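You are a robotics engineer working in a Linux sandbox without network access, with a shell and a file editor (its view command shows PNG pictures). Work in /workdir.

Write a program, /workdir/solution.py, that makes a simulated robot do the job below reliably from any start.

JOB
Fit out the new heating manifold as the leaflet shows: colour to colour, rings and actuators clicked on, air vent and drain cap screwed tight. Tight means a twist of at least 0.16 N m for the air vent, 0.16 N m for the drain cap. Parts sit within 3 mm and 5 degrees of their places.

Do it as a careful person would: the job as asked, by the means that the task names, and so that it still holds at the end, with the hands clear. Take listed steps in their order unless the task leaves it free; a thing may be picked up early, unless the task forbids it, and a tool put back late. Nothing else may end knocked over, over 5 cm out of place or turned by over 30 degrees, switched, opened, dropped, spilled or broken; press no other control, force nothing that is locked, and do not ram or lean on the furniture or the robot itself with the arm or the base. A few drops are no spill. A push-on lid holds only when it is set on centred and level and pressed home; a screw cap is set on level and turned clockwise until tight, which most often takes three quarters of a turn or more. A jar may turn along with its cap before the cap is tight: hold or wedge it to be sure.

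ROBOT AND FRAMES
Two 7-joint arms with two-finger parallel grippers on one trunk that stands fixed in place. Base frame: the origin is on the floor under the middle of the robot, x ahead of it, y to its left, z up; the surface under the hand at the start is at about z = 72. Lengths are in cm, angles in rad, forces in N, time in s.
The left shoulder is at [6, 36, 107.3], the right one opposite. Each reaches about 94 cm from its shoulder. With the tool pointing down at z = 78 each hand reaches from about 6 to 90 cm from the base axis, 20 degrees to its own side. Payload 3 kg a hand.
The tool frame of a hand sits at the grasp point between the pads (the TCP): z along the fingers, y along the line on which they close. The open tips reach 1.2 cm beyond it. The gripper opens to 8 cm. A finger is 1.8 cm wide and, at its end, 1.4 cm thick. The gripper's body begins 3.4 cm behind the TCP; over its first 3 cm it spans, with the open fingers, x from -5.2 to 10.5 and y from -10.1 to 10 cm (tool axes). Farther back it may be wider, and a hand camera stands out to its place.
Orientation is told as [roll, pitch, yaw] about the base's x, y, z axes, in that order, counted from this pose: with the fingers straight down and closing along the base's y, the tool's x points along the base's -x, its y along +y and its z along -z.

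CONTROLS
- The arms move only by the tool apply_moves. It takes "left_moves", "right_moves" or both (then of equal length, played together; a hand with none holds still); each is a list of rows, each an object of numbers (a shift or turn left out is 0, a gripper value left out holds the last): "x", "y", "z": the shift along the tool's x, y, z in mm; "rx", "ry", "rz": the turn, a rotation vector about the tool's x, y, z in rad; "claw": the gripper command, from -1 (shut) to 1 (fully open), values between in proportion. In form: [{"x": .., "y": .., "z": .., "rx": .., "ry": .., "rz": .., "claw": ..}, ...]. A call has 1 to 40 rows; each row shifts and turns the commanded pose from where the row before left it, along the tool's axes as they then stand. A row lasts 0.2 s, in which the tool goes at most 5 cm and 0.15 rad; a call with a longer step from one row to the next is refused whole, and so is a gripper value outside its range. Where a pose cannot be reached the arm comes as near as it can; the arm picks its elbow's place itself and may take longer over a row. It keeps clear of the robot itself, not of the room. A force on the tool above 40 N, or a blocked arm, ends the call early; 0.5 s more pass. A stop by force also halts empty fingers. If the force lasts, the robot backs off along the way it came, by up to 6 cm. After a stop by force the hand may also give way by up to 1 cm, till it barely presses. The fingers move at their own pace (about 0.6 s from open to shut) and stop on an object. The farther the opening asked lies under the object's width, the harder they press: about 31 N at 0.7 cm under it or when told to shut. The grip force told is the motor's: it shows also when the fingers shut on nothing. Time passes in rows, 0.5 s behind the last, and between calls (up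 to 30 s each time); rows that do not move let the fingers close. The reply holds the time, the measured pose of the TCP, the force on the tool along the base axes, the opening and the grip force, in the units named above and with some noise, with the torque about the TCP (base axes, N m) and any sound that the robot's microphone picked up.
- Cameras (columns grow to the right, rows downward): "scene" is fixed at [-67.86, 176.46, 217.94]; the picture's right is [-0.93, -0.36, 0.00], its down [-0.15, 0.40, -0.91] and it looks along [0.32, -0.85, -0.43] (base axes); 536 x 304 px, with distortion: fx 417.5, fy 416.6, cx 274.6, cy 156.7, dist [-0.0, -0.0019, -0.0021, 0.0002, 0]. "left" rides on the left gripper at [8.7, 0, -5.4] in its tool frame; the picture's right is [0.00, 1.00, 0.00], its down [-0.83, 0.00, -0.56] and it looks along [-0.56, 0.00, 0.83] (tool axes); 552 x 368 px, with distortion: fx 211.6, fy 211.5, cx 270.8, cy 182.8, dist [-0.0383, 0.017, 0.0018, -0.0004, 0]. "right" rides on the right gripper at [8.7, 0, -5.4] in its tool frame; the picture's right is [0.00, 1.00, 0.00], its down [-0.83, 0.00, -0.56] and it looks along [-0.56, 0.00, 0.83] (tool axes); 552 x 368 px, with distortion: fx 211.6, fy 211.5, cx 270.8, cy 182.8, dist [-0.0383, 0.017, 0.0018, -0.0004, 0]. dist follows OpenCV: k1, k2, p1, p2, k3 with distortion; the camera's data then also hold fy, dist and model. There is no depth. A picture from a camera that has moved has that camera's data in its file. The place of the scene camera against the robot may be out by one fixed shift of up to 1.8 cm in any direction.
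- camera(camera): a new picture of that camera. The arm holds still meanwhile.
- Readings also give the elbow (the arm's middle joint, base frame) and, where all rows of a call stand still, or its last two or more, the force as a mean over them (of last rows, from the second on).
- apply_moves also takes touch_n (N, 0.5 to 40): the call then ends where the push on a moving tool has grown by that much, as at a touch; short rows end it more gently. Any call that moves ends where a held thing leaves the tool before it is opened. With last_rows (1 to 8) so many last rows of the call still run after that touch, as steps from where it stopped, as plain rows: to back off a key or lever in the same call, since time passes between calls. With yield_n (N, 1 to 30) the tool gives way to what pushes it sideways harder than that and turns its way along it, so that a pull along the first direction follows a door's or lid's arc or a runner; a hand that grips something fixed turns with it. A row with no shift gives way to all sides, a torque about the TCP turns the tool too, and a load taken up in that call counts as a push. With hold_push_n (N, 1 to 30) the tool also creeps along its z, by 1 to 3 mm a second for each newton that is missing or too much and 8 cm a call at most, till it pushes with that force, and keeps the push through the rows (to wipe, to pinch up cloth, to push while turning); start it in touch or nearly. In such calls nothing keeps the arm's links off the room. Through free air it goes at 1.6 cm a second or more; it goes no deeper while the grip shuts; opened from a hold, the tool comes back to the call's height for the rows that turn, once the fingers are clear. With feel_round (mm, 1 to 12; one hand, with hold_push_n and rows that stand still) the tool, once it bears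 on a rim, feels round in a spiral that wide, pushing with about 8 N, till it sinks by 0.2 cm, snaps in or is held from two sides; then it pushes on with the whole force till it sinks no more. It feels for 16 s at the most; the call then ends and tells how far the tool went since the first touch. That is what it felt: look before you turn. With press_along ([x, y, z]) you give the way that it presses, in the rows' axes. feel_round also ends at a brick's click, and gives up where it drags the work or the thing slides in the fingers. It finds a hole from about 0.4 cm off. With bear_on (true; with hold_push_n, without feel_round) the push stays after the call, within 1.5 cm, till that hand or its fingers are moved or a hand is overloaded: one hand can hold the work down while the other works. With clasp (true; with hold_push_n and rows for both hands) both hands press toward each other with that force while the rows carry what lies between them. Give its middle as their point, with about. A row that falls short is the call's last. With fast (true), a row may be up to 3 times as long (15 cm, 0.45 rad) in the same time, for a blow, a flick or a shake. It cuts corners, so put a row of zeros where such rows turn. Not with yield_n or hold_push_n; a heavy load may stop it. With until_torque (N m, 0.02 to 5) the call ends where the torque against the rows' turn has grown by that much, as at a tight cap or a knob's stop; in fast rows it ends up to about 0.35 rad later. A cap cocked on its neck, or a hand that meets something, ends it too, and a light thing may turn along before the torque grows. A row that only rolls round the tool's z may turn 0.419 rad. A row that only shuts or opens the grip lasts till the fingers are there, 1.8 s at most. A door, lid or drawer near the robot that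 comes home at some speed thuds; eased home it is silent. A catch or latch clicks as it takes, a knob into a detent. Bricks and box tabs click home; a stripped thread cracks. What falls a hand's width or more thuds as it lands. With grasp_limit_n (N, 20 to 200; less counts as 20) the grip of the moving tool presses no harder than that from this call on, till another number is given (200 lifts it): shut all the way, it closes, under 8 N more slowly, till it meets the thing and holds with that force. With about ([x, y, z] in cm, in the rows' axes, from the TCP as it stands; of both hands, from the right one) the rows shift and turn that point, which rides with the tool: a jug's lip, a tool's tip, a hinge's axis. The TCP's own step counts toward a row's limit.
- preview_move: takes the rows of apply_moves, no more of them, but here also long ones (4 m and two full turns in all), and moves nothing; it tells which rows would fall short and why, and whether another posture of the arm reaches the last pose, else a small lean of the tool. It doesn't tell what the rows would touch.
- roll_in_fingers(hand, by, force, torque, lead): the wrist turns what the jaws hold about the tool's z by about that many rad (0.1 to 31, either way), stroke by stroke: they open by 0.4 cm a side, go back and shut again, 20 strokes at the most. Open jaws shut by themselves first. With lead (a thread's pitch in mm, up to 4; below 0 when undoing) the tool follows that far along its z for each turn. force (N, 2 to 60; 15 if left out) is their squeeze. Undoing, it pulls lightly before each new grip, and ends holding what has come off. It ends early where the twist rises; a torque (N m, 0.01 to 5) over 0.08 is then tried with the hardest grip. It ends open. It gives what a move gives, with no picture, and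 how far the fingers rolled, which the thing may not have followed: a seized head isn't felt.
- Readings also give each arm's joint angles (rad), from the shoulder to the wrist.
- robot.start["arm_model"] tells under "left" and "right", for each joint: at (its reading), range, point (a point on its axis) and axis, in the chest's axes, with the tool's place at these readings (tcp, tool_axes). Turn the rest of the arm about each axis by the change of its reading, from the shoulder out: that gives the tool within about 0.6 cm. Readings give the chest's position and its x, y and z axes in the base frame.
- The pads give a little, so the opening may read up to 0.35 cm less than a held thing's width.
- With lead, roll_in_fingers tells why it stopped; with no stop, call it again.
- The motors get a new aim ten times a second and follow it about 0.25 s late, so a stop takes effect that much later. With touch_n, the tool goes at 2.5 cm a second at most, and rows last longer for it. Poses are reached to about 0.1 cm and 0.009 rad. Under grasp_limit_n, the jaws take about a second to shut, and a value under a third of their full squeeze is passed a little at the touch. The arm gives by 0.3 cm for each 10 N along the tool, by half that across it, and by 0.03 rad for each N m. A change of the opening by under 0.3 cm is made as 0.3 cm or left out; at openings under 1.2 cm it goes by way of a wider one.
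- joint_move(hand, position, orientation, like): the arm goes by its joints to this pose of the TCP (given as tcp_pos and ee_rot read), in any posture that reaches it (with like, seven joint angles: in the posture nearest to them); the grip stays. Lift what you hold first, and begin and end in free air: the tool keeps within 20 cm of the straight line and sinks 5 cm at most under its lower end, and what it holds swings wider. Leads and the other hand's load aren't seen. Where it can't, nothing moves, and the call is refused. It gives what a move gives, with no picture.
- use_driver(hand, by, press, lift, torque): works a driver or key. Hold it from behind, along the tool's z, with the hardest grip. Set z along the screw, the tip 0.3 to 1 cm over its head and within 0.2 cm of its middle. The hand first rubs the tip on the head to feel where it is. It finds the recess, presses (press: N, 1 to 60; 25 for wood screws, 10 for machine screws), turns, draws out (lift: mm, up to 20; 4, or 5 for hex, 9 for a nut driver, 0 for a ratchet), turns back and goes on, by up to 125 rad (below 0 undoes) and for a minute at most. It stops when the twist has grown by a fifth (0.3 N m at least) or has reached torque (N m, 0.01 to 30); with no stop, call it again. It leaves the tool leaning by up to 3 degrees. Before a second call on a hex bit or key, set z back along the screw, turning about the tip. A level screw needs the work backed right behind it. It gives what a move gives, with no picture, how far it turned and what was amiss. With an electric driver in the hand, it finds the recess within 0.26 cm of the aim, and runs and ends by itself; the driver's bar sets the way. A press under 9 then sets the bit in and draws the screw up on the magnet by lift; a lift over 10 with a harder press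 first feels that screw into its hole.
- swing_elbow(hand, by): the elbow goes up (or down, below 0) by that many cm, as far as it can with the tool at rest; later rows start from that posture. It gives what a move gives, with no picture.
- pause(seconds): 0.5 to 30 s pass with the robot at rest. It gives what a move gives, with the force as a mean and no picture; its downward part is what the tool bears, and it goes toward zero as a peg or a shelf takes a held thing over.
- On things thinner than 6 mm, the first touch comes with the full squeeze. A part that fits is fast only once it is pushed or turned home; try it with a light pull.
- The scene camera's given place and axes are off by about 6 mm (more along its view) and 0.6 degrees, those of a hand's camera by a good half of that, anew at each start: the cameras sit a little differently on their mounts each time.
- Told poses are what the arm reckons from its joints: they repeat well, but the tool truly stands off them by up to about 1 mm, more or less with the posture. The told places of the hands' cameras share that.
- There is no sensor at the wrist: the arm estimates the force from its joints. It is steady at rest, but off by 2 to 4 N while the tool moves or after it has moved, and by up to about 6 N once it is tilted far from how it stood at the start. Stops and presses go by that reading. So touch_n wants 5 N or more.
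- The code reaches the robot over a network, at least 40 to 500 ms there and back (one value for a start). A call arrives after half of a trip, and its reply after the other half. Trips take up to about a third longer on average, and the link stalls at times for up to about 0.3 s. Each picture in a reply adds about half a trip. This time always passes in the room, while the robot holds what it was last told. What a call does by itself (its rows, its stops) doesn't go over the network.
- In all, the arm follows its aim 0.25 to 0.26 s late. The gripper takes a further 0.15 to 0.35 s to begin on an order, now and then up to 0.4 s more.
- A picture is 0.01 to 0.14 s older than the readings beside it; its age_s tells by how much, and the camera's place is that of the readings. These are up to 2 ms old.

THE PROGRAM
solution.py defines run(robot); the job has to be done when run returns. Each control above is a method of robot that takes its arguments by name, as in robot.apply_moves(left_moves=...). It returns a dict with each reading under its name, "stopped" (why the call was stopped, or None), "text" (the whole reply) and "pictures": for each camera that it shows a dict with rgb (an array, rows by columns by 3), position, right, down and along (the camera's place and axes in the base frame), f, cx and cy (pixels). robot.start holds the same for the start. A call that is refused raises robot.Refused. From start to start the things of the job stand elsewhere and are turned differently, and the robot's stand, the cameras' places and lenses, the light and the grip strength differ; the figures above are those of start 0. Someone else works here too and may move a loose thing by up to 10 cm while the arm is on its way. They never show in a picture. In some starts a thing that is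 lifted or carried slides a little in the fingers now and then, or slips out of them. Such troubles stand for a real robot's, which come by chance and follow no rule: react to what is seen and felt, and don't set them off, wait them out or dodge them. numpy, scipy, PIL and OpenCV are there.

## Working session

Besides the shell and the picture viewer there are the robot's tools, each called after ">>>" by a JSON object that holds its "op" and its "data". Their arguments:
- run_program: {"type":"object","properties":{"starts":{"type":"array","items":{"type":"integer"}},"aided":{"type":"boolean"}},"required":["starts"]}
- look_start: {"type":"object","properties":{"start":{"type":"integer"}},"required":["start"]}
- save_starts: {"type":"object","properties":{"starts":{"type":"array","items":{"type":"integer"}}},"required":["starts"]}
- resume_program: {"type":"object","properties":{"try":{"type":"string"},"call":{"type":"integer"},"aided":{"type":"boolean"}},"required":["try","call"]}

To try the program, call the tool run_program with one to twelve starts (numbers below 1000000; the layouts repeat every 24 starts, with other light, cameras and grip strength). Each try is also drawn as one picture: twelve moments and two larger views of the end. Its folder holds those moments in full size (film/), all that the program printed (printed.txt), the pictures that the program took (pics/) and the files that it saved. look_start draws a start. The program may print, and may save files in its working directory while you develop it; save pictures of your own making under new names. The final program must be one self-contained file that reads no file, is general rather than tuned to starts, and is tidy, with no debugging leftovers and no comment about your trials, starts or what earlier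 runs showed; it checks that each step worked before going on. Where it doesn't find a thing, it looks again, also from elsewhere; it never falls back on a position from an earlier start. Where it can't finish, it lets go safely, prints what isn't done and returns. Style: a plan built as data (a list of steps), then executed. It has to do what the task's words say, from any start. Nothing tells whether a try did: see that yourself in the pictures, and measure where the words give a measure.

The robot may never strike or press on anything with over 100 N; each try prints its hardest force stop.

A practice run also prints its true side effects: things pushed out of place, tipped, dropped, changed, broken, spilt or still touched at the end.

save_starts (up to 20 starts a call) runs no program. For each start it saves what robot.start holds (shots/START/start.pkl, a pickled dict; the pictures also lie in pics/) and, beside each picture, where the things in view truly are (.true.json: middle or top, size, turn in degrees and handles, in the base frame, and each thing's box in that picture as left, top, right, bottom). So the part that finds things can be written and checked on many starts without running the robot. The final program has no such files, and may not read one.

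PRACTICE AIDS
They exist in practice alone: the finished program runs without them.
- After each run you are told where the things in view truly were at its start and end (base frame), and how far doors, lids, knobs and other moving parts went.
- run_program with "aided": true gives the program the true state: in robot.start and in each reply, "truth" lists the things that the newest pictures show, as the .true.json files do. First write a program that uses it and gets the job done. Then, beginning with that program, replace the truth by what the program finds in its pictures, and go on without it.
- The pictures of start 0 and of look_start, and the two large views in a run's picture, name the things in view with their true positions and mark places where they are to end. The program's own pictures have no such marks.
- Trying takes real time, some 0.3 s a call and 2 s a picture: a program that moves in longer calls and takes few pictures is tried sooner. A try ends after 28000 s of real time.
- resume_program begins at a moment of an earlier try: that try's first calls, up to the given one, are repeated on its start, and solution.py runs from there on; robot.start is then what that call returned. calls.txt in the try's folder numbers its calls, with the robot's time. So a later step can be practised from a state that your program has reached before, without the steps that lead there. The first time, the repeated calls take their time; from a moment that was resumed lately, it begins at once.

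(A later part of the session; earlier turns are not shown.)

```bash
cd /workdir && cat src/e_planner.py
```

```text
# ---------------------------------------------------------------- choosing grips

SIGNS = {"right": -1, "left": 1}
DOWN = np.diag([-1.0, 1.0, -1.0])                       # tool axes with the fingers straight down
UPPER_ARM, FOREARM, FOREARM_KINK, TOOL_LENGTH, WRIST_OFFSET = 32.65, 39.25, 0.21, 20.7, 8.8
ROLL_MIDDLE, ROLL_RANGE = 0.78, 2.55                    # of the last joint, counted away from the arm's side
SPINS = np.array([pose(axes=turn(UP * angle)) for angle in np.radians(np.arange(0, 360, 15))])
CELL, CORNER, CELLS = 0.15, np.array([35.0, -90.0]), np.array([560, 1200])
MARGINS = {0.15: 0, 0.3: 2.5, 0.45: 1.0, 0.75: 0.5}     # room round the hand -> cost of not having it
SPARE_OPENING = 1.1
STROKE = 8                                              # a screwing stroke, in steps of SPINS
DETOUR = 3.0                                            # cost of setting a part down on the way
HOVER = 0.25                                            # planned gap under fingertips that are to bear on a part
UPRIGHT, TOP_NEAR, TOP_FAR, INVERTED = RESTS = range(4)    # ways to set a part down; the middle two are lying


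def shoulder(side):
    return np.array([6, 36 * SIGNS[side], 107.3])


def bearing(side, point):
    x, y, _ = point - shoulder(side)
    return math.atan2(y, x)


def posture(side, tools):
    """For each tool pose: the wrist's centre, the reach to spare and the roll of the last joint."""
    axis = tools[..., :3, 2]
    flange = tools[..., :3, 3] - TOOL_LENGTH * axis
    inward = unit(np.cross(axis, np.cross(shoulder(side) - flange, axis)))
    wrist, middle = flange + WRIST_OFFSET * inward, -SIGNS[side] * ROLL_MIDDLE
    roll = np.arctan2((inward * tools[..., :3, 1]).sum(-1), (inward * tools[..., :3, 0]).sum(-1))
    spare = UPPER_ARM + FOREARM - np.linalg.norm(wrist - shoulder(side), axis=-1)
    return wrist, spare, (roll - middle + np.pi) % (2 * np.pi) - np.pi + middle


def overbend(side, wrists, tools):
    """How far the wrist has to bend back past its comfortable range, with the elbow up."""
    ahead = wrists - shoulder(side)
    span, level = np.linalg.norm(ahead, axis=-1), unit(ahead * (1, 1, 0))
    corner = np.arccos(np.minimum((span ** 2 + FOREARM ** 2 - UPPER_ARM ** 2) / (2 * span * FOREARM), 1))
    forearm_dip = corner + FOREARM_KINK - np.arcsin(ahead[..., 2] / span)
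    return np.maximum(forearm_dip - np.arctan2(-tools[..., 2, 2], (tools[..., :3, 2] * level).sum(-1)) - 0.3, 0)


@lru_cache(maxsize=32)
def hand_points(opening):
    """Points on the fingers and on the rest of the hand, in the tool frame."""
    solids = hand_solids(opening)
    fingers = solids["at"][:, 2] > -3.4
    return skin(solids[fingers], 0.5), skin(solids[~fingers], 1.2)


def arm_points(side, tools, opening):
    """Points on the hand and under the wrist for each tool pose, lowered by the headroom they need."""
    fingers, body = hand_points(round(opening, 1))
    points = np.r_[fingers, body] @ tools[:, :3, :3].swapaxes(1, 2) + tools[:, None, :3, 3]
    points[..., 2] -= np.r_[np.where(fingers[:, 2] > -1, 0.13, 0.3), np.full(len(body), 0.4)]
    wrist = posture(side, tools)[0]
    ahead = unit(wrist - shoulder(side))
    across = unit(np.cross(ahead, tools[:, :3, 2]))
    grid = np.stack(np.meshgrid(np.arange(-6, 4.1, 2), np.arange(-10, 10.1, 2)), -1).reshape(-1, 2)
    return np.concatenate([points, wrist[:, None] + grid @ np.stack([ahead, across], 1) - 6.2 * UP], 1)


def relief(solids, heights=None):
    """The height of the solids as seen from above, on top of the given heights."""
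    heights = np.zeros(CELLS, np.float32) if heights is None else heights.copy()
    for solid in solids:
        extent = abs(solid["axes"][:2]) @ solid["half"]
        low, high = (np.clip((solid["at"][:2] + sign * extent - CORNER) // CELL + (sign > 0), 0, CELLS).astype(int)
                     for sign in (-1, 1))
        window, eye = heights[low[0]:high[0], low[1]:high[1]], solid["at"] + 1e4 * UP
        spots = (np.argwhere(np.ones_like(window)) + low + 0.5) * CELL + CORNER
        rays = unit(np.c_[spots - eye[:2], np.full(len(spots), -1e4)])
        top = eye[2] + cast(solid[None], eye, rays)[0] * rays[:, 2]
        np.maximum(window, top.reshape(window.shape), out=window, casting="same_kind")
    return heights


def widened(heights, margin):
    steps = np.arange(-round(margin / CELL), round(margin / CELL) + 1) * CELL
    return cv2.dilate(heights, (np.hypot(steps, steps[:, None]) < margin + CELL / 2).astype(np.uint8))


def depth(points, *reliefs):
    """How far each set of points lies under each relief at the most."""
    cells = np.clip(((points[..., :2] - CORNER) / CELL).astype(int), 0, CELLS - 1) @ (CELLS[1], 1)
    return [(heights.ravel()[cells] - points[..., 2]).max(-1) for heights in reliefs]


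@dataclass(eq=False)
class Grips:
    """Ways to hold a part: tool poses in its frame and their costs."""
    tools: np.ndarray
    costs: np.ndarray
    width: float
    opening: float

    def only(self, chosen):
        return Grips(self.tools[chosen], self.costs[chosen], self.width, self.opening)


@lru_cache(maxsize=None)
def side_grips(kind, corners=False):
    """Grips across a part at any lean to its axis; with corners, also anywhere on its waist and on the pads."""
    heights = {height: 0.3 * rank for rank, height in enumerate(kind.grips)}
    pads = {(0, 0.2): 0.05, (0, 0.5): 0, (0, 0.8): 0.4}
    if corners:
        low, high = kind.waist
        heights = dict(zip(np.linspace(low + 0.35, high - 0.35, 5), (2, 1, 0.5, 1, 2))) | heights
        pads |= {(-0.55, 0.85): 2, (0.55, 0.85): 2}
    tools, costs = zip(*[(pose(UP * height, turn((0, lean, 0)) @ DOWN) @ pose((-x, 0, -z)), first_cost + second_cost)
                         for height, first_cost in heights.items() for (x, z), second_cost in pads.items()
                         for lean in np.radians(np.arange(-180, 180, 7.5))])
    return Grips(np.array(tools), np.array(costs), kind.width, 2 * kind.girth + SPARE_OPENING)


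@lru_cache(maxsize=None)
def fingertips(height=0, opening=0):
    """Poses of the hand in which its lowest edge is just over the point at that height."""
    leans = np.radians(np.arange(-45, 46, 7.5))
    tools = [pose(UP * (height + HOVER), turn((0, lean, 0)) @ DOWN) @ pose((0.9 * np.sign(lean), 0, -1.2))
             for lean in leans]
    return Grips(np.array(tools), np.zeros(len(tools)), opening, opening)


@lru_cache(maxsize=None)
def end_grips(kind):
    """Grips on a lying part's two ends."""
    tools = [pose(UP * kind.height / 2, turn(UP * lean) @ turn((way * np.pi / 2, 0, 0))) @ pose(-UP * out)
             for way in (-1, 1) for lean in np.radians((0, 7.5)) for out in (0.2, 0.5, 0.8)]
    return Grips(np.array(tools), np.full(len(tools), 3.0), kind.height, kind.height + SPARE_OPENING)


@dataclass(eq=False)
class Transfer:
    """One carry: which hand takes which part, how, and where it leaves it."""
    cost: float
    side: str
    part: Part
    grips: Grips
    pick: np.ndarray
    place: np.ndarray
    target: np.ndarray   # the part's pose after the carry
    way: str             # fit, push, set down or drag


class Planner:
    """Finds carries that are in reach and keep the hand clear of everything but the part."""

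    def __init__(self, world, refused=()):
        self.world, self.refused, self.reliefs = world, refused, {}
        walls = [box((-40, 50), (way * 61, way * 100), (0, 28), ANY) for way in (-1, 1)]
        self.fixed = relief(join([placed(join(walls), world.board),
                                  world.scene([part for part in world.parts if not part.fitted])]))

    def heights(self, without):
        """Reliefs of everything but these parts, one for each margin."""
        if without not in self.reliefs:
            loose = [part.solids for part in self.world.parts if not part.fitted and part not in without]
            heights = relief(join(loose), self.fixed)
            self.reliefs[without] = [widened(heights, margin) for margin in MARGINS]
        return self.reliefs[without]

    def rate(self, side, tools, grips, held, without):
        """Cost of coming straight down to each tool pose, round the held part; infinite where it can't be done."""
        wrists, spare, roll = posture(side, tools)
        roll = abs(roll + SIGNS[side] * ROLL_MIDDLE)
        lean = np.arccos(np.clip(-tools[..., 2, 2], -1, 1))
        costs = ((lean / 0.6) ** 2 + 20 * tools[..., 2, 1] ** 2 + 0.05 * roll ** 2
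                 + 0.6 * np.maximum(2.5 - spare, 0) + 12 * overbend(side, wrists, tools))
        possible = (spare > 0.4) & (roll < ROLL_RANGE) & (lean < 0.95) & (abs(tools[..., 2, 1]) < 0.2)
        for other_side, tool in self.refused:
            possible &= (other_side != side) | (abs(tools - tool).max((-1, -2)) > 0.3)
        costs[~possible] = np.inf
        if possible.any():
            tools, heights = tools[possible], self.heights(without)
            own, *others = depth(arm_points(side, tools, grips.opening), relief(held.solids), *heights)
            pads = hand_points(grips.width)[0] @ tools[:, :3, :3].swapaxes(1, 2) + tools[:, None, :3, 3]
            blocked = np.max([own, others[0], depth(pads, heights[0])[0] + 0.13], 0) > 0
            costs[possible] += np.where(blocked, np.inf, list(MARGINS.values()) @ (np.array(others) > 0))
        return costs

    def approach(self, side, grips, frame, held, without, screwing=False):
        """For each grip: the cost of its best turn about the frame's axis, and that tool pose."""
        tools = frame @ SPINS[:, None] @ grips.tools
        costs = self.rate(side, tools, grips, held, without)
        if screwing:
            costs = 2 * np.max([np.roll(costs, step, 0) for step in range(STROKE + 1)], 0)
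        return costs.min(0), tools[costs.argmin(0), np.arange(len(grips.costs))]

    def takes(self, side, grips, frame, held, without):
        """The grips with which the hand can take the part, at their full cost, and the tool poses."""
        costs, tools = self.approach(side, grips, frame, held, without)
        chosen = np.isfinite(costs)
        return Grips(grips.tools, grips.costs + costs, grips.width, grips.opening).only(chosen), tools[chosen]

    def carry(self, side, part, grips, picks, target, way):
        """The best transfer to the target with one of these grips, as a list of one or none."""
        screwing = way == "fit" and part.kind.fastening == "screw"
        costs, places = self.approach(side, grips, target, Part(part.kind, target), (part,), screwing)
        costs = costs + grips.costs + 0.03 * np.linalg.norm(picks[:, :3, 3] - target[:3, 3], axis=1)
        return [Transfer(costs[best], side, part, grips.only([best]), picks[best], places[best], target, way)
                for best in np.argsort(costs)[:1] if costs[best] < np.inf]

    def levels(self, side, tools, openings, held):
        """The heights at which tool poses along a way pass well over everything, without steep ramps or dips.

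        A part is carried low, so that it would not fall far; an empty hand also clears parts that are out of sight."""
        points = np.concatenate([arm_points(side, tools, opening) for opening in openings], 1)
        floor = BOARD_TOP + (1.2 if held else METER.height)
        if held:
            load = skin(placed(held.solids, np.linalg.inv(tools[0])), 0.8)
            points = np.concatenate([points, load @ tools[:, :3, :3].swapaxes(1, 2) + tools[:, None, :3, 3]], 1)
        safe = tools[:, 2, 3] + depth(points, np.maximum(widened(self.heights((held,))[-1], 0.75), floor))[0] + 0.8
        apart = np.linalg.norm(tools[:, None, :2, 3] - tools[:, :2, 3], axis=-1)
        ramped = (safe - 0.8 * np.maximum(apart - 3, 0)).max(1)
        return np.minimum(np.maximum.accumulate(ramped), np.maximum.accumulate(ramped[::-1])[::-1]), safe[-1]

    def rim(self, part, seat):
        """How high over the seat the part's foot has to be to clear what it is to slide into or over."""
        return depth(seat[None, :3, 3], self.heights((part,))[-1])[0]

    def direct(self, part, frame, seat):
        """Transfers that take the part from the frame straight to the seat."""
        grips, held = side_grips(part.kind), Part(part.kind, frame)
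        return [transfer for side in SIGNS for transfer in
                self.carry(side, part, *self.takes(side, grips, frame, held, (part,)), seat, "fit")]

    def finish(self, part, seat):
        """Transfers that fasten a part which already stands on its seat: turned by its sides or pushed on its top."""
        kind = part.kind
        grips, way = (side_grips(kind), "fit") if kind.fastening == "screw" else (fingertips(*kind.crown), "push")
        return [replace(transfer, pick=raised(transfer.place, part.pose[2, 3] - seat[2, 3]))
                for side in SIGNS for transfer in self.carry(side, part, grips, seat @ grips.tools, seat, way)]

    def spots(self, part, middle):
        """Free places on a stretch of the board with the cost of their flaws: little room, or the table's edge near."""
        others = join([placed(MANIFOLD, self.world.manifold), placed(HOLDERS, self.world.board)]
                      + [other.solids for other in self.world.parts if other is not part])
        x, y = (axis.ravel() for axis in np.meshgrid(np.arange(-15.5, -8 if abs(middle) < 20 else 0), np.arange(-3, 4, 1.5)))
        points = within(self.world.board, np.c_[x, y + middle, 0 * x])
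        room = gap(others, points + UP) - max(part.kind.radius, part.kind.height / 2)
        costs = np.maximum(3 - room, 0) + 0.3 * np.maximum(-7.5 - x, 0) + 0.03 * x + 0.01 * abs(y)
        costs[room < 1] = np.inf
        while costs.min() < np.inf:
            best = points[costs.argmin()]
            yield best, costs.min()
            costs[np.linalg.norm(points - best, axis=1) < 3.5] = np.inf

    def set_down(self, side, part, grips, picks, rest):
        """For each stretch of the board, a transfer that leaves the part there in the given way."""
        kind, transfers = part.kind, []
        tilts = {UPRIGHT: [0], INVERTED: [180]}.get(rest, dict.fromkeys((kind.side_rests[-1], 90)))
        for middle in np.arange(-32, 33, 8) if len(picks) else ():
            for (spot, flaws), tilt in product(self.spots(part, middle), tilts):
                heading = bearing(side, spot) + np.pi * (rest == TOP_NEAR)
                target = self.world.resting(kind, spot, kind.height / 2, math.radians(tilt), heading)
                found = self.carry(side, part, grips, picks, target, "set down")
                if found:
                    transfers.append(replace(found[0], cost=found[0].cost + flaws))
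                    break
        return transfers

    def ways(self, kind, frame, cramped):
        """Grips, their frame and the way in which the part is left, the most useful first.

        A lying part may be gripped askew, as the closing pads swing it into line, or by its ends unless it is hollow."""
        sides, corners = side_grips(kind), side_grips(kind, True)
        if cramped:
            sides = corners = replace(corners, opening=corners.opening - 0.45)
        axis, middle = frame[:3, 2], Part(kind, frame).middle
        yield from ((sides, frame, UPRIGHT), (corners, frame, UPRIGHT), (sides, frame, TOP_NEAR))
        if axis[2] < -0.4:
            yield from ((corners, frame, rest) for rest in (TOP_NEAR, TOP_FAR, INVERTED))
        elif axis[2] < 0.4:
            level = nudged(frame, np.r_[0, 0, 0, np.cross(axis, -UP) * axis[2]], middle)
            holds = [(sides, frame)] if kind in ACTUATORS.values() else [(end_grips(kind), level), (sides, frame)]
            yield from ((grips, nudged(where, np.r_[0, 0, 0, UP * skew], middle), TOP_NEAR)
                        for skew in (0, 0.25, -0.25, 0.5, -0.5) for grips, where in holds)

    def aside(self, part, frame, without, cramped=False, righting=False):
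        """Transfers that take the part from the frame to a free spot, as nearly upright as can be.

        With righting, only such as leave it more nearly upright than it was."""
        for grips, where, rest in self.ways(part.kind, frame, cramped):
            if righting and rest != UPRIGHT and (frame[2, 2] > -0.4 or rest == INVERTED):
                break
            held = Part(part.kind, frame)
            transfers = [transfer for side in SIGNS for transfer in
                         self.set_down(side, part, *self.takes(side, grips, where, held, without), rest)]
            if transfers:
                return transfers
        return []

    def unblock(self, part, involved=()):
        """Transfers that clear away a loose part that is in the way of taking this one."""
        loose = tuple(other for other in self.world.parts if not other.fitted)
        for wish in sorted(self.aside(part, part.pose, loose), key=cheapest)[:1]:
            points = arm_points(wish.side, wish.pick[None], wish.grips.opening)
            for other in loose:
                if other not in involved + (part,) and depth(points, widened(relief(other.solids), 0.45))[0] > 0:
                    transfers = self.aside(other, other.pose, (other,)) or self.unblock(other, involved + (part,))
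                    if transfers:
                        return transfers
        return []

    def drags(self, part):
        """Transfers that slide the part under the shut fingertips to where it can be gripped."""
        top = pose(np.r_[part.middle[:2], relief(part.solids).max()])
        scene, outside, transfers = self.world.scene([part]), skin(part.solids, 0.4), []
        for side in SIGNS:
            tools = (top @ SPINS[:, None] @ fingertips().tools).reshape(-1, 4, 4)
            costs = self.rate(side, tools, fingertips(), part, (part,))
            tools, costs = tools[costs < np.inf], costs[costs < np.inf]
            for shift in [length * spin[:3, 0] for length in (2.5, 5, 8) for spin in SPINS[::2] if len(tools)]:
                target = pose(shift) @ part.pose
                way = np.linspace(0.2, 1, 5)[:, None] * shift
                if gap(scene, outside + way[:, None]).min() < -0.15 or np.ptp(self.world.ground(part.middle + way)):
                    continue
                total = costs + np.max([self.rate(side, pose(by) @ tools, fingertips(), part, (part,)) for by in way], 0)
                pick, cost = tools[total.argmin()], total.min() + 0.3 * np.linalg.norm(shift)
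                transfers += [Transfer(cost + later.cost, side, part, fingertips(), pick, pose(shift) @ pick, target, "drag")
                              for later in (self.aside(part, target, (part,)) if cost < np.inf else ())]
        return transfers

    def onward(self, transfer, seat):
        """The least cost of bringing a part to the seat from where the transfer leaves it."""
        part, frame = transfer.part, transfer.target
        costs = [later.cost for later in self.direct(part, frame, seat)]
        if not costs and frame[2, 2] < 0.9:
            costs = [2 * DETOUR + later.cost for later in self.aside(part, frame, (part,), righting=True)]
        return min(costs, default=30)

    def next_transfer(self, parts, seat):
        """The next carry on the cheapest way of bringing one of the parts to the seat, or None."""
        for part in parts:
            if part.stands_on(seat):
                return min(self.finish(part, seat), key=cheapest, default=None)
        transfers = [transfer for part in parts for transfer in self.direct(part, part.pose, seat)]
        if all(transfer.cost > DETOUR for transfer in transfers):
            for detour in sorted((detour for part in parts for detour in self.aside(part, part.pose, (part,))), key=cheapest):
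                if all(transfer.cost > DETOUR + detour.cost / 2 for transfer in transfers):
                    transfers.append(replace(detour, cost=DETOUR + (detour.cost + self.onward(detour, seat)) / 2))
        for remedy in (self.unblock, lambda part: self.aside(part, part.pose, (part,), cramped=True), self.drags):
            for part in parts:
                transfers = transfers or remedy(part)
        return min(transfers, key=cheapest, default=None)


def cheapest(transfer):
    return transfer.cost
```

```bash
cd /workdir && cat src/c_vision.py; ls runs | tail -14
```

```text
# ---------------------------------------------------------------- seeing

# Mean and spread of (warmth, tint, brightness) of each material, counted from the board's wood.
PALETTE = np.array([
    [(0.00, 0.00, -0.10), (0.045, 0.030, 0.30)],
    [(-0.22, -0.24, -0.40), (0.035, 0.030, 0.25)],
    [(0.47, -0.05, -0.20), (0.200, 0.055, 0.42)],
    [(-0.27, -0.07, 0.00), (0.070, 0.045, 0.33)],
    [(-0.20, -0.03, -1.15), (0.130, 0.065, 0.25)],
    [(-0.14, 0.78, -0.10), (0.160, 0.250, 0.38)],
    [(0.90, -0.38, 0.10), (0.280, 0.110, 0.30)],
    [(0.15, -0.80, -0.35), (0.170, 0.250, 0.38)],
    [(-0.80, -0.20, -0.30), (0.160, 0.130, 0.36)]], np.float32)


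def tones(rgb):
    """Warmth, tint and brightness of each pixel; a camera's colour cast only shifts them."""
    log = np.log(rgb + 10)
    warmth = log[..., 1] - log[..., 2]
    return np.stack([warmth, log[..., 0] - log[..., 1] - 0.35 * warmth, log.max(-1)], -1)


def densities(tone):
    """How well each material explains each tone; the last column stands for anything else."""
    mean, spread = PALETTE[:, 0], PALETTE[:, 1]
    misfit = 1 + (tone ** 2 @ (spread ** -2).T - 2 * tone @ (mean / spread ** 2).T + ((mean / spread) ** 2).sum(1)) / 5
    return np.concatenate([1 / (np.square(misfit * misfit) * spread.prod(1)), np.ones_like(tone[..., :1])], -1)


def wood_tone(pictures):
    """The tone of the board's wood in one camera: the shift that suits the palette best."""
    tone = np.concatenate([tones(picture["rgb"][4::9, 4::9].astype(np.float32)).reshape(-1, 3)
                           for picture in pictures])
    best, step = np.median(tone, 0), np.array([0.08, 0.06, 0.2])
    moves = np.stack(np.meshgrid(*[np.arange(-2, 3)] * 2, np.arange(-1, 2)), -1).reshape(-1, 3)
    for _ in range(4):
        best = max(best + moves * step, key=lambda shift: np.log(densities(tone - shift).sum(-1)).sum())
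        step /= 2
    return best.astype(np.float32)


@dataclass
class Camera:
    mount: np.ndarray                                      # told pose in the tool frame
    fix: np.ndarray = field(default_factory=pose)          # true pose in the told one
    wood: np.ndarray = None


def camera_pose(picture):
    return pose(picture["position"], np.transpose([picture["right"], picture["down"], picture["along"]]))


class View:
    """One picture of a hand camera, with the odds of each material at each pixel."""

    def __init__(self, picture, camera, opening):
        self.camera, self.told = camera, camera_pose(picture)
        self.picture = picture  # DEV
        self.tool = self.told @ np.linalg.inv(camera.mount)
        self.hand = placed(hand_solids(opening), self.tool)
        self.focal, self.centre = np.array([picture["f"], picture["fy"]]), np.array([picture["cx"], picture["cy"]])
        self.distortion = picture["dist"]
        self.rgb = cv2.GaussianBlur(picture["rgb"].astype(np.float32), (0, 0), 0.6)
        tone = tones(self.rgb) - camera.wood
        density = densities(tone)
        odds = density / density.sum(-1, keepdims=True)
        odds[..., BLACK] += odds[..., PALE] * np.clip(-3 * (tone[..., 2] + 0.2), 0, 0.8)    # black with a sheen
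        odds[..., ANY] = 0
        self.odds = odds.astype(np.float16)

    @property
    def pose(self):
        return self.told @ self.camera.fix

    @property
    def eye(self):
        return self.pose[:3, 3]

    def project(self, points):
        """Pixel of each point, and whether it lies in the picture."""
        local = (points - self.eye) @ self.pose[:3, :3]
        x, y = np.moveaxis(local[..., :2] / np.maximum(local[..., 2:], 0.01), -1, 0)
        k1, k2, p1, p2 = self.distortion[:4]
        r2 = x * x + y * y
        radial = 1 + k1 * r2 + k2 * r2 * r2
        pixel = np.stack([x * radial + 2 * p1 * x * y + p2 * (r2 + 2 * x * x),
                          y * radial + 2 * p2 * x * y + p1 * (r2 + 2 * y * y)], -1) * self.focal + self.centre
        size = np.array(self.rgb.shape[1::-1])
        return pixel, (local[..., 2] > 1) & (r2 < 3) & ((pixel > 2) & (pixel < size - 3)).all(-1)

    def shows(self, point, scene):
        ahead = point - self.eye
        return self.project(point)[1] and (cast(join([scene, self.hand]), self.eye, unit(ahead)[None])[0][0]
                                           > np.linalg.norm(ahead) - 1.5)

    def odds_at(self, pixel, colour=slice(None)):
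        column, row = np.moveaxis(np.clip(np.rint(pixel), 0, np.array(self.rgb.shape[1::-1]) - 1).astype(int), -1, 0)
        return self.odds[row, column, colour].astype(np.float32)

    def evidence(self, part, scene):
        """Area (cm2) that the part explains better than the scene alone does, and its area in view.

        Its colours spilling past its outline count against it."""
        ahead = part.middle - self.eye
        across = unit(np.cross(ahead, self.pose[:3, 0]))
        steps = np.linspace(-1, 1, 26) * (math.hypot(part.kind.radius, part.kind.height / 2) + 0.5)
        grid = (ahead + steps[:, None, None] * across + steps[:, None] * unit(np.cross(ahead, across))).reshape(-1, 3)
        rays, solids, scene = unit(grid), part.solids, join([scene, self.hand])
        distance, index = cast(solids, self.eye, rays)
        pixel, inside = self.project(self.eye + grid)
        keep = inside & cv2.dilate((index >= 0).reshape(26, 26).astype(np.uint8), np.ones((5, 5))).ravel().astype(bool)
        behind, other = cast(scene, self.eye, rays[keep])
        odds, index, row = self.odds_at(pixel[keep]), index[keep], np.arange(keep.sum())
        before = odds[row, scene["colour"][other]]
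        known = (other >= 0) & (scene["colour"][other] != ANY)
        seen = (other >= 0) & (index >= 0) & (distance[keep] < behind + 0.2)
        gain = odds[row, solids["colour"][index]] - before
        spill = np.maximum(odds[:, list(part.kind.marks)].max(1) - before, 0)[known & (index < 0)]
        return np.array([gain[seen].sum() - 0.5 * spill.sum(), seen.sum()]) * (steps[1] - steps[0]) ** 2

    def is_reversed(self, part):
        """Whether the end that faces the camera shows a bore where the part has none, or none where it has one."""
        facing = unit(self.eye - part.middle) @ part.pose[:3, 2]
        if not part.kind.bore or abs(facing) < 0.55:
            return False
        angles = np.linspace(0, 2 * np.pi, 24, endpoint=False)
        circle = np.c_[np.cos(angles), np.sin(angles)] @ part.pose[:3, :2].T
        end = part.pose[:3, 3] + (facing > 0) * part.kind.height * part.pose[:3, 2]
        inner, outer = (ndimage.map_coordinates(self.rgb.sum(-1), self.project(end + radius * circle)[0].T[::-1], order=1)
                        for radius in part.kind.bore)
        log("bore", facing, np.median(inner / outer), np.median(abs(np.log(inner / outer))))  # DEV
        return (np.median(abs(np.log(inner / outer))) > 0.2) == (facing > 0)

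    def outline_match(self, solids, scene):
        """The share of the solids' visible edges that the picture shows in their places."""
        found = self.edge_offsets(solids, scene, 3)
        return found[:, 7] @ np.exp(-0.5 * (found[:, 6] / 1.2) ** 2) / max(len(found), 1)

    def edge_offsets(self, solids, scene, reach):
        """Where the solids' visible colour edges lie in the picture, within reach pixels of the model's.

        Returns rows of (point, pixels per cm of its motion, offset in pixels, weight, outward sign)."""
        eye, everything = self.eye, join([solids, scene, self.hand])
        nearest = np.linalg.norm(solids["at"] - eye, axis=1).min()
        points, tangents, owners = edges(solids, eye, 2.5 * nearest / self.focal[0])
        rays = unit(points - eye)
        sides = unit(np.cross(rays, tangents))
        plus, minus = (cast(everything, eye, unit(rays + sign * sides / self.focal[0]))[1] for sign in (1, -1))
        colour = np.append(everything["colour"], ANY)
        pixel, inside = self.project(points)
        keep = (inside & ((plus == owners) | (minus == owners)) & (colour[plus] != colour[minus])
                & (np.maximum(plus, minus) < len(solids) + len(scene)))
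        if not keep.any():
            return np.zeros((0, 9))
        points, sides, pixel, plus, minus, owners = (a[keep] for a in (points, sides, pixel, plus, minus, owners))
        normal = unit(self.project(points + 0.01 * tangents[keep])[0] - pixel)[:, ::-1] * (1, -1)
        scale = ((self.project(points + 0.01 * sides)[0] - pixel) * normal).sum(1) / 0.01
        steps = np.arange(-reach - 2.5, reach + 2.6, 0.5)
        line = (pixel[:, None] + steps[:, None] * (normal * np.sign(scale)[:, None])[:, None]).astype(np.float32)
        lean = self.odds_at(line, colour[plus][:, None]) - self.odds_at(line, colour[minus][:, None])
        contrast = np.clip((lean[:, 8:] + lean[:, 6:-2] - lean[:, 2:-6] - lean[:, :-8]) / 2, 0, 1)
        shade = cv2.remap(self.rgb, line[..., 0], line[..., 1], cv2.INTER_CUBIC)
        slope = np.linalg.norm(shade[:, 5:-3] - shade[:, 3:-5], axis=2)
        steps, row = steps[4:-4], np.arange(len(points))
        best = np.argmax((contrast * slope * np.exp(-0.5 * (steps / reach) ** 2))[:, 1:-1], 1) + 1
        before, peak, after = (slope[row, best + i] for i in (-1, 0, 1))
        offset = steps[best] + np.clip(0.25 * (after - before) / np.maximum(2 * peak - before - after, 1e-3), -0.5, 0.5)
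        return np.c_[points, sides * abs(scale)[:, None], offset, contrast[row, best], np.where(minus == owners, 1, -1)]


def motion_rows(found, pivot):
    """Change of each edge offset with a shift and a turn about the pivot."""
    return np.c_[found[:, 3:6], np.cross(found[:, :3] - pivot, found[:, 3:6])]


def robust_step(rows, found, spread, drift, reach):
    """The step that best explains the edge offsets, held to a prior that lies drift behind."""
    rows, offset = np.c_[rows, found[:, 8]], found[:, 6]
    prior, drift = np.append(spread, 0.4) ** -2.0, np.append(drift, 0)
    step = np.zeros(rows.shape[1])
    for width in (reach, reach / 2, reach / 4):
        weight = 0.5 * found[:, 7] / (1 + ((offset - rows @ step) / width) ** 2) / max(1, width) ** 2
        step = np.linalg.solve(rows.T * weight @ rows + np.diag(prior), rows.T @ (weight * offset) - prior * drift)
    return step[:-1]


def align(shape, where, views, scene, spread, reaches):
    """Move a shape onto its edges in the views; spread tells how freely it shifts and turns."""
    middle, drift = shape["at"].mean(0), np.zeros(6)
    for reach in reaches:
        pivot = within(where, middle)
        found = np.concatenate([view.edge_offsets(placed(shape, where), scene, reach) for view in views])
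        step = robust_step(motion_rows(found, pivot), found, spread, drift, reach)
        where, drift = nudged(where, step, pivot), drift + step
    return where


def spot_manifold(views):
    """The manifold's rough pose from its row of four coloured labels, or None."""
    x, y = np.arange(50, 105, 0.4), np.arange(-45, 45, 0.4)
    grid = np.stack(np.meshgrid(x, y, BOARD_TOP + 3.6, indexing="ij"), -1)[:, :, 0]
    odds = sum(view.odds_at(pixel) * inside[..., None] for view in views for pixel, inside in [view.project(grid)])
    odds = ndimage.uniform_filter(odds / len(views), (4, 8, 1))
    best = (0, None)
    for yaw in np.arange(-1.5, 1.5, 0.03):
        score = np.prod([ndimage.shift(odds[..., colour], np.array([math.sin(yaw), -math.cos(yaw)]) * along / 0.4,
                                       order=1) for along, colour in CIRCUITS.values()], 0)
        i, j = np.unravel_index(np.argmax(score), score.shape)
        if score[i, j] > max(best[0], 1e-4):
            best = score[i, j], pose((x[i], y[j], BOARD_TOP), turn(UP * yaw))
    return best[1]


def calibrate(manifold, views):
    """Refine the manifold's pose together with the true mounting of the views' camera."""
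    camera, drift = views[0].camera, np.zeros(12)
    spread = np.array([1, 1, 0.01, 2e-4, 2e-4, 0.1] + [0.4] * 3 + [0.006] * 3)
    for reach in (7, 6, 4, 3, 2, 2):
        solids, rest = placed(MANIFOLD, manifold), placed(BENCH, manifold)
        found = [view.edge_offsets(solids, rest, reach) for view in views]
        rows = [np.c_[motion_rows(f, manifold[:3, 3]), -motion_rows(f, view.eye) @ np.kron(np.eye(2), view.pose[:3, :3])]
                for f, view in zip(found, views)]
        step = robust_step(np.concatenate(rows), np.concatenate(found), spread, drift, reach)
        manifold, drift = nudged(manifold, step[:6], manifold[:3, 3]), drift + step
        camera.fix = camera.fix @ pose(step[6:9], turn(step[9:]))
    return manifold

023_start32
023_start7
024_start36
024_start37
024_start38
024_start39
024_start40
024_start41
024_start42
024_start43
024_start48
024_start49
024_start54
024_start57
```

```bash
cd /workdir && grep -n "actuator" runs/024_start40/log.txt | cut -c1-200 | head -40; cat runs/024_start40/printed.txt
```

```text
3:     new blue actuator [ 70.98 -43.56  74.78] 90.0 [18.66  0.89]
4:     new red actuator [ 78.12 -38.33  74.78] 90.0 [16.41  0.79]
5:     new yellow actuator [ 64.63 -16.4   74.78] 90.0 [14.14  0.78]
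7:     new green actuator [ 84.98 -41.6   75.5 ] 0.0 [12.3   0.63]
249:   >> red actuator right [ 78.12 -38.33  74.78] set down [68.51  2.35 74.78] 6.19 lean 0.26 0.26 calls 755
254:   >> red actuator left [66.32  1.   74.78] fit [74.86  2.03 78.02] 3.78 lean 45.0 45.0 calls 771
257:   !! red actuator the part slipped out of the fingers [70.26  1.36 86.1 ] calls 783
259:   on seat? red actuator [-0.64  0.13] -0.2
260:   survey [78.84 -5.54 72.91] missing ['red actuator']
262:   on seat? red actuator [-0.64  0.12] -0.6
263:   survey [78.82 -5.52 72.9 ] missing ['red actuator']
264:   !! red actuator no red actuator can be taken [ 84.   -40.08  91.99] calls 845
266:   on seat? red actuator [-0.64  0.14] -0.23
267:   survey [78.83 -5.53 72.9 ] missing ['red actuator']
269:   on seat? red actuator [-0.64  0.13] -0.65
270:   survey [78.82 -5.52 72.9 ] missing ['red actuator']
271:   !! red actuator no red actuator can be taken [84.05 40.01 92.01] calls 904
273:   on seat? red actuator [-0.63  0.12] -0.28
274:   survey [78.83 -5.52 72.9 ] missing ['red actuator']
276:   on seat? red actuator [-0.64  0.12] -0.66
277:   survey [78.82 -5.51 72.91] missing ['red actuator']
278:   !! red actuator no red actuator can be taken [ 83.99 -40.03  92.09] calls 963
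280:   on seat? red actuator [-0.64  0.12] -0.23
281:   survey [78.84 -5.51 72.9 ] missing ['red actuator']
283:   on seat? red actuator [-0.64  0.12] -0.56
284:   survey [78.82 -5.5  72.9 ] missing ['red actuator']
285:   !! red actuator no red actuator can be taken [83.84 40.11 92.02] calls 1022
287:   on seat? red actuator [-0.62  0.13] -0.27
288:   survey [78.84 -5.52 72.9 ] missing ['red actuator']
290:   on seat? red actuator [-0.64  0.13] -0.63
291:   survey [78.83 -5.51 72.9 ] missing ['red actuator']
292:   !! red actuator no red actuator can be taken [75.09 -3.85 92.05] calls 1081
red actuator: the part slipped out of the fingers
red actuator: no red actuator can be taken
red actuator: no red actuator can be taken
red actuator: no red actuator can be taken
red actuator: no red actuator can be taken
red actuator: no red actuator can be taken
Not done: red actuator, yellow actuator, green actuator, blue actuator, red thermometer, blue thermometer
```

```bash
cd /workdir && sed -n 249,258p runs/024_start40/log.txt | cut -c1-250; sed -n 768,790p runs/024_start40/calls.txt | cut -c1-260; ls runs/024_start40
```

```text
   >> red actuator right [ 78.12 -38.33  74.78] set down [68.51  2.35 74.78] 6.19 lean 0.26 0.26 calls 755
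   pick 0.9 0.89 shift [0.16 0.33 0.  ] tilt [ 0.   -0.01  0.  ] q [-0.38  0.98  0.46  1.35 -0.47  0.92 -2.23]
   grip 3.65 of 3.7 off [-0.08 -0.03  0.01] F [0.8 0.3 0.5]
   hold 0.78 shift [-0.11 -0.01  0.07] tilt [0. 0.] q [ 0.41  0.86  0.16  1.58 -0.19  0.71  0.12]
   down [0.02 0.01 0.11] , as far along as the tool got F [ 1.2 -0.4  1.9]
   >> red actuator left [66.32  1.   74.78] fit [74.86  2.03 78.02] 3.78 lean 45.0 45.0 calls 771
   pick 0.91 0.89 shift [-0.19  0.24  0.  ] tilt [0.   0.01 0.  ] q [ 1.03  0.82 -0.44  1.75 -0.87  0.59 -1.1 ]
   grip 3.72 of 3.7 off [-0.05  0.   -0.03] F [-0.6  0.3  1.9]
   !! red actuator the part slipped out of the fingers [70.26  1.36 86.1 ] calls 783
   outline 0.73 [ 0.   -0.06 -0.01]
768 1184.9 s camera
769 1186.2 s apply_moves
770 1188.1 s apply_moves
771 1189.3 s apply_moves
772 1195.7 s apply_moves
773 1195.8 s preview_move
774 1195.9 s preview_move
775 1202.7 s apply_moves
776 1203.5 s apply_moves
777 1203.6 s camera
778 1205.4 s apply_moves
779 1206.2 s apply_moves
780 1209.2 s apply_moves
781 1210.0 s apply_moves
782 1211.6 s apply_moves
783 1215.3 s apply_moves
784 1216.5 s apply_moves
785 1220.2 s apply_moves
786 1221.4 s apply_moves
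787 1221.5 s camera
788 1224.2 s apply_moves
789 1224.3 s camera
790 1228.4 s apply_moves
calls.txt
film.png
log.txt
printed.txt
record.pkl
solution.py
surveys.pkl
```

```bash
cd /workdir && grep -n "red actuator" runs/024_start41/log.txt | head -3; awk '/>> red actuator/{f=1} f' runs/024_start41/log.txt | cut -c1-220 | head -80
```

```text
3:     new red actuator [ 75.51 -34.17  74.78] 90.0 [17.16  0.85]
109:   gone red actuator [ 75.51 -34.17  74.78] -18.85 21.04
113:     new red actuator [ 77.72 -52.83  73.88] 90.0 [9.5  0.78]
   >> red actuator right [ 77.72 -52.83  73.88] drag [ 75.29 -45.76  73.88] 5.1 lean 30.0 30.0 calls 719
   pick 0.9 0.48 shift [ 0.   -0.08  0.  ] tilt [-0.01  0.01  0.  ] q [ 0.07  0.7  -0.27  1.44 -0.42  1.    1.66]
   drag from [-1.000e-02  4.000e-02  1.197e+01] [ 2.   0.3 -2.5]
   drag to [ 0.1   0.09 -7.99] [ 0.4 -0.2 -3.1] 
   outline 0.74 [-0.03  0.04  0.01]
   on seat? red actuator [-0.59  0.16] 0.03
   survey [78.81  4.44 72.91] missing []
     new red actuator [ 77.73 -52.84  73.88] 90.0 [9.58 0.78]
   >> red actuator right [ 77.73 -52.84  73.88] drag [ 75.29 -45.76  73.88] 5.1 lean 30.0 30.0 calls 759
   pick 0.9 0.43 shift [-0.02 -0.12  0.  ] tilt [-0.01  0.02  0.  ] q [ 0.01  0.69 -0.19  1.43 -0.48  1.02  1.7 ]
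   drag from [ 2.000e-02 -1.000e-02  1.199e+01] [ 1.3  0.5 -0.9]
   drag to [-0.13  0.07 -8.  ] [ 0.9  0.5 -2.4] 
   outline 0.73 [-0.01  0.01  0.  ]
   on seat? red actuator [-0.61  0.16] 0.03
   survey [78.8   4.45 72.92] missing []
     new red actuator [ 77.72 -52.83  73.88] 90.0 [9.51 0.78]
   >> red actuator right [ 77.72 -52.83  73.88] drag [ 75.29 -45.76  73.88] 5.1 lean 30.0 30.0 calls 797
   pick 0.91 0.49 shift [-0.01 -0.03  0.  ] tilt [0.   0.01 0.  ] q [-0.06  0.68 -0.09  1.42 -0.54  1.03  1.72]
   drag from [ 0.    0.04 11.93] [ 0.6  1.  -1.7]
   drag to [-0.02  0.11 -7.98] [ 0.6 -1.3 -2.4] 
   outline 0.74 [0. 0. 0.]
   on seat? red actuator [-0.6   0.16] 0.0
   survey [78.8   4.45 72.92] missing []
     new red actuator [ 77.68 -52.82  73.88] 90.0 [9.7  0.79]
   >> red actuator right [ 77.68 -52.82  73.88] drag [ 75.24 -45.73  73.88] 5.1 lean 30.0 30.0 calls 836
   pick 0.92 0.51 shift [ 0.06 -0.13  0.  ] tilt [-0.01  0.02  0.  ] q [-0.12  0.68 -0.01  1.42 -0.59  1.05  1.75]
   drag from [-0.1   0.03 12.  ] [ 1.2  0.5 -2.4]
   drag to [-0.04  0.1  -7.95] [ 1.3  0.3 -2.3] 
   outline 0.73 [0.   0.01 0.  ]
   on seat? red actuator [-0.59  0.16] 0.1
   survey [78.81  4.46 72.92] missing []
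     new red actuator [ 77.73 -52.83  73.88] 90.0 [9.51 0.78]
   >> red actuator right [ 77.73 -52.83  73.88] drag [ 75.3  -45.76  73.88] 5.1 lean 30.0 30.0 calls 874
   pick 0.91 0.49 shift [-0.01 -0.08  0.  ] tilt [0. 0. 0.] q [-0.18  0.68  0.08  1.42 -0.66  1.07  1.78]
   drag from [-3.000e-02  1.000e-02  1.198e+01] [ 0.5  2.2 -2. ]
   drag to [ 0.02  0.04 -8.04] [ 1.1 -0.7 -2.8] 
   outline 0.73 [-0.01  0.    0.01]
   on seat? red actuator [-0.62  0.16] 0.1
   survey [78.8   4.46 72.92] missing []
     new red actuator [ 77.71 -52.84  73.88] 90.0 [9.32 0.77]
   >> red actuator right [ 77.71 -52.84  73.88] drag [ 75.28 -45.76  73.88] 5.1 lean 30.0 30.0 calls 914
   pick 0.89 0.44 shift [ 0.01 -0.07  0.  ] tilt [-0.01  0.02  0.  ] q [-0.24  0.69  0.15  1.41 -0.71  1.1   1.8 ]
   drag from [-3.000e-02 -1.000e-02  1.198e+01] [-0.2  0.7 -2.5]
   drag to [ 0.14  0.05 -8.04] [ 1.3  0.1 -2.1] 
   outline 0.74 [ 0.   -0.01  0.  ]
   on seat? red actuator [-0.59  0.16] 0.03
   survey [78.8   4.45 72.93] missing []
     new red actuator [ 77.7  -52.82  73.88] 90.0 [9.28 0.76]
   >> red actuator right [ 77.7  -52.82  73.88] drag [ 75.27 -45.74  73.88] 5.1 lean 30.0 30.0 calls 955
   pick 0.87 0.43 shift [ 0.01 -0.12  0.  ] tilt [-0.01  0.02  0.  ] q [-0.29  0.7   0.22  1.41 -0.74  1.11  1.81]
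   drag from [ 0.02  0.05 11.98] [ 1.   0.3 -1.8]
   drag to [-0.14  0.09 -8.07] [ 1.4 -1.2 -1.8] 
   twisted right [-1.05  0.42  0.94  1.9  -0.39  1.01  0.06]
   untwisted [-0.2   0.26  0.    1.91  0.01  0.97 -0.21] 
   outline 0.74 [0.01 0.   0.  ]
   on seat? red actuator [-0.6   0.16] 0.01
   survey [78.81  4.45 72.93] missing []
     new red actuator [ 77.72 -52.86  73.88] 90.0 [9.29 0.77]
   >> red actuator right [ 77.72 -52.86  73.88] drag [ 75.29 -45.79  73.88] 5.1 lean 30.0 30.0 calls 999
   pick 0.93 0.49 shift [ 0.03 -0.11  0.  ] tilt [-0.01  0.01  0.  ] q [ 0.12  0.71 -0.33  1.43 -0.38  0.99  1.64]
   drag from [ 0.02  0.03 12.  ] [ 1.   0.4 -2.4]
   drag to [-0.14  0.08 -8.08] [ 2.  -0.2 -2.6] 
   outline 0.73 [-0.01  0.01  0.  ]
   on seat? red actuator [-0.6   0.15] 0.06
   survey [78.79  4.46 72.93] missing []
     new red actuator [ 77.73 -52.86  73.88] 90.0 [9.41 0.78]
   >> red actuator right [ 77.73 -52.86  73.88] drag [ 75.3  -45.78  73.88] 5.1 lean 30.0 30.0 calls 1040
   pick 0.9 0.46 shift [ 0.01 -0.05  0.  ] tilt [-0.01  0.01  0.  ] q [ 0.06  0.7  -0.25  1.43 -0.44  1.01  1.67]
   drag from [-0.04  0.1  11.92] [ 1.3  1.2 -1.2]
   drag to [-0.08  0.07 -7.91] [ 0.7 -0.5 -1.7] 
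   outline 0.74 [ 0.01 -0.01  0.  ]
   on seat? red actuator [-0.61  0.16] 0.04
   survey [78.8   4.45 72.93] missing []
     new red actuator [ 77.75 -52.85  73.88] 90.0 [9.66 0.8 ]
   >> red actuator right [ 77.75 -52.85  73.88] drag [ 75.32 -45.79  73.88] 5.1 lean 30.0 30.0 calls 1080
   pick 0.92 0.46 shift [-0.02 -0.12  0.  ] tilt [-0.01  0.02  0.  ] q [ 0.01  0.7  -0.18  1.42 -0.48  1.02  1.7 ]
   drag from [-0.05  0.03 11.98] [ 0.6  0.1 -1.1]
   drag to [ 0.17  0.06 -7.64] [-0.3  1.3 -1.5] 
   outline 0.73 [0. 0. 0.]
   on seat? red actuator [-0.6   0.15] 0.07
```

View /workdir/runs/024_start41/film.png

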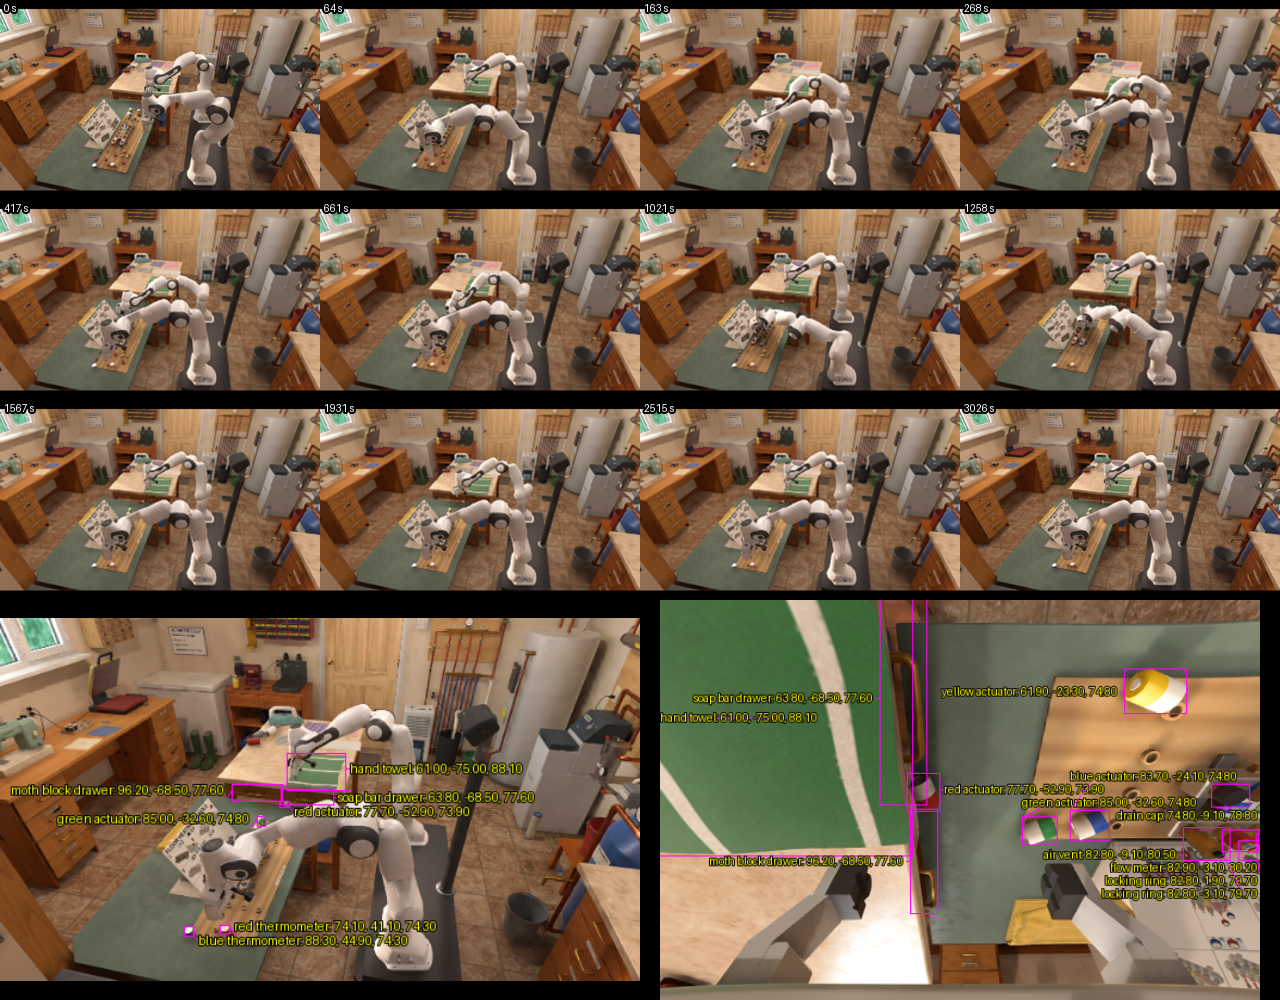

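```bash
cd /workdir && sed -n 718,735p runs/024_start41/calls.txt; sed -n 100,116p runs/024_start41/log.txt | cut -c1-200; cat dev/rec.py; cat dev/t23.py
```

```text
718 1341.8 s apply_moves
719 1342.2 s camera
720 1358.8 s apply_moves
721 1359.1 s preview_move
722 1359.4 s preview_move
723 1364.7 s apply_moves
724 1365.0 s camera
725 1366.7 s apply_moves
726 1370.5 s apply_moves
727 1372.0 s apply_moves
728 1379.0 s apply_moves
729 1383.4 s apply_moves
730 1385.0 s apply_moves
731 1385.4 s camera
732 1388.4 s apply_moves
733 1388.8 s camera
734 1393.2 s apply_moves
735 1393.5 s camera
   hold 0.34 shift [ 0.16  0.1  -0.1 ] tilt [-0.04  0.  ] q [ 0.39  1.13  0.11  0.98 -0.09  0.65 -0.03]
   outline 0.78 [ 0.   -0.02  0.  ]
   touch 5.58 [0.08 0.06] F [ 0.4 -0.5  1.6] 
   press -1.23 load [ 1.7  0.4 22.1] sent [-0.38 -0.18 -3.  ] 
   pressed -0.05 22.1
   outline 0.78 [-0.01  0.01  0.  ]
   seated 0.3 proud -0.11
   >> flow meter right [ 67.5  -26.96  75.75] fit [82.71 -3.05 77.28] 1.56 lean 15.0 15.0 calls 345
   pick 0.71 0.66 shift [-0.18 -0.13  0.  ] tilt [0. 0. 0.] q [-0.2   0.6   0.32  2.09 -0.04  0.27 -0.63]
   gone red actuator [ 75.51 -34.17  74.78] -18.85 21.04
   !! flow meter things have moved near the flow meter [ 67.47 -27.08  80.9 ] calls 350
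   outline 0.73 [ 0.01 -0.03  0.02]
   survey [78.76  4.44 72.9 ] missing []
     new red actuator [ 77.72 -52.83  73.88] 90.0 [9.5  0.78]
   >> flow meter right [ 67.52 -26.97  75.75] fit [82.72 -3.08 77.3 ] 1.56 lean 15.0 15.0 calls 381
   pick 0.71 0.66 shift [-0.16 -0.11  0.  ] tilt [0. 0. 0.] q [-0.14  0.59  0.27  2.08  0.08  0.29 -0.77]
   grip 1.2 of 1.2 off [ 0.04 -0.01  0.02] F [ 0.1 -0.7  0.9]
from lib import *
ALL=[CAP,VENT,METER,RING,INSERT,*ACTUATORS.values(),RED_DIAL,BLUE_DIAL]; KN={k.name:k for k in ALL}
def records(run):
    out=[]
    with open(f'/workdir/runs/{run}/record.pkl','rb') as f:
        while True:
            try: out.append(pickle.load(f))
            except EOFError: return out
def unpack(r):
    p=dict(r['picture'],rgb=cv2.imdecode(r['picture']['rgb'],1)); v=View(p,Camera(*r['camera']),r['opening'])
    W=World(r['manifold']); W.parts=[Part(KN[n],T,f) for n,T,f in r['others']]; part=Part(KN[r['kind']],r['expected']); W.parts.append(part)
    return v,W,part
def crop(v,W,part,sc=3,half=110,poses=()):
    im=draw(v,part.solids,sc,W.scene([part]))
    for T in poses: im=draw(v,placed(part.kind.shape,T),sc,W.scene([part]),(255,0,255),im)
    c=((v.project(part.middle)[0]+.5)*sc).astype(int); im=np.pad(im,((half,half),(half,half),(0,0)))
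    c=np.clip(c,0,np.array(im.shape[1::-1])-2*half)
    return rot(im[c[1]:c[1]+2*half,c[0]:c[0]+2*half])
import json,os
def pics(run,a,b):
    """Views of the pictures taken in calls a..b, with the cameras as calibrated in the record."""
    cams={}
    for r in records(run): cams[r['side']]=Camera(*r['camera'])
    out=[]
    for f in sorted(glob.glob(f'/workdir/runs/{run}/pics/*.png'),key=lambda f:int(os.path.basename(f).split('_')[0])):
        n,side=os.path.basename(f)[:-4].split('_')[:2]
        if a<=int(n)<=b and side in cams:
            p=json.load(open(f[:-4]+'.json')); p['rgb']=cv2.imread(f)[:,:,::-1].copy(); v=View(p,cams[side],8); v.n=int(n); out.append(v)
    return out
def surveys(run):
    out=[]
    with open(f'/workdir/runs/{run}/surveys.pkl','rb') as f:
        while True:
            try: out.append(pickle.load(f))
            except EOFError: return out
def open_survey(s):
    views=[View(dict(p,rgb=cv2.imdecode(p['rgb'],1)),Camera(*c),8) for p,c in s['views']]
    W=World(s['manifold']); W.parts=[Part(KN[n],T,f) for n,T,f in s['parts']]
    return views,W
from rec import *
run=sys.argv[1]; R=records(run); ims=[]
for i in map(int,sys.argv[2:]):
    r=R[i]; v,W,p=unpack(r)
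    im=crop(v,W,p,2,200).copy(); cv2.putText(im,f"{i} {r['what']}",(3,14),0,.5,(255,255,255),1); ims.append(np.clip(im*1.4,0,255).astype('u1'))
    print(i,r['what'],r['tool'][:3,3].round(2),r['tool'][:3,2].round(2),'foot',r['expected'][:3,3].round(2),r['expected'][:3,2].round(2),'open',r['opening'])
save(ims,3)
```

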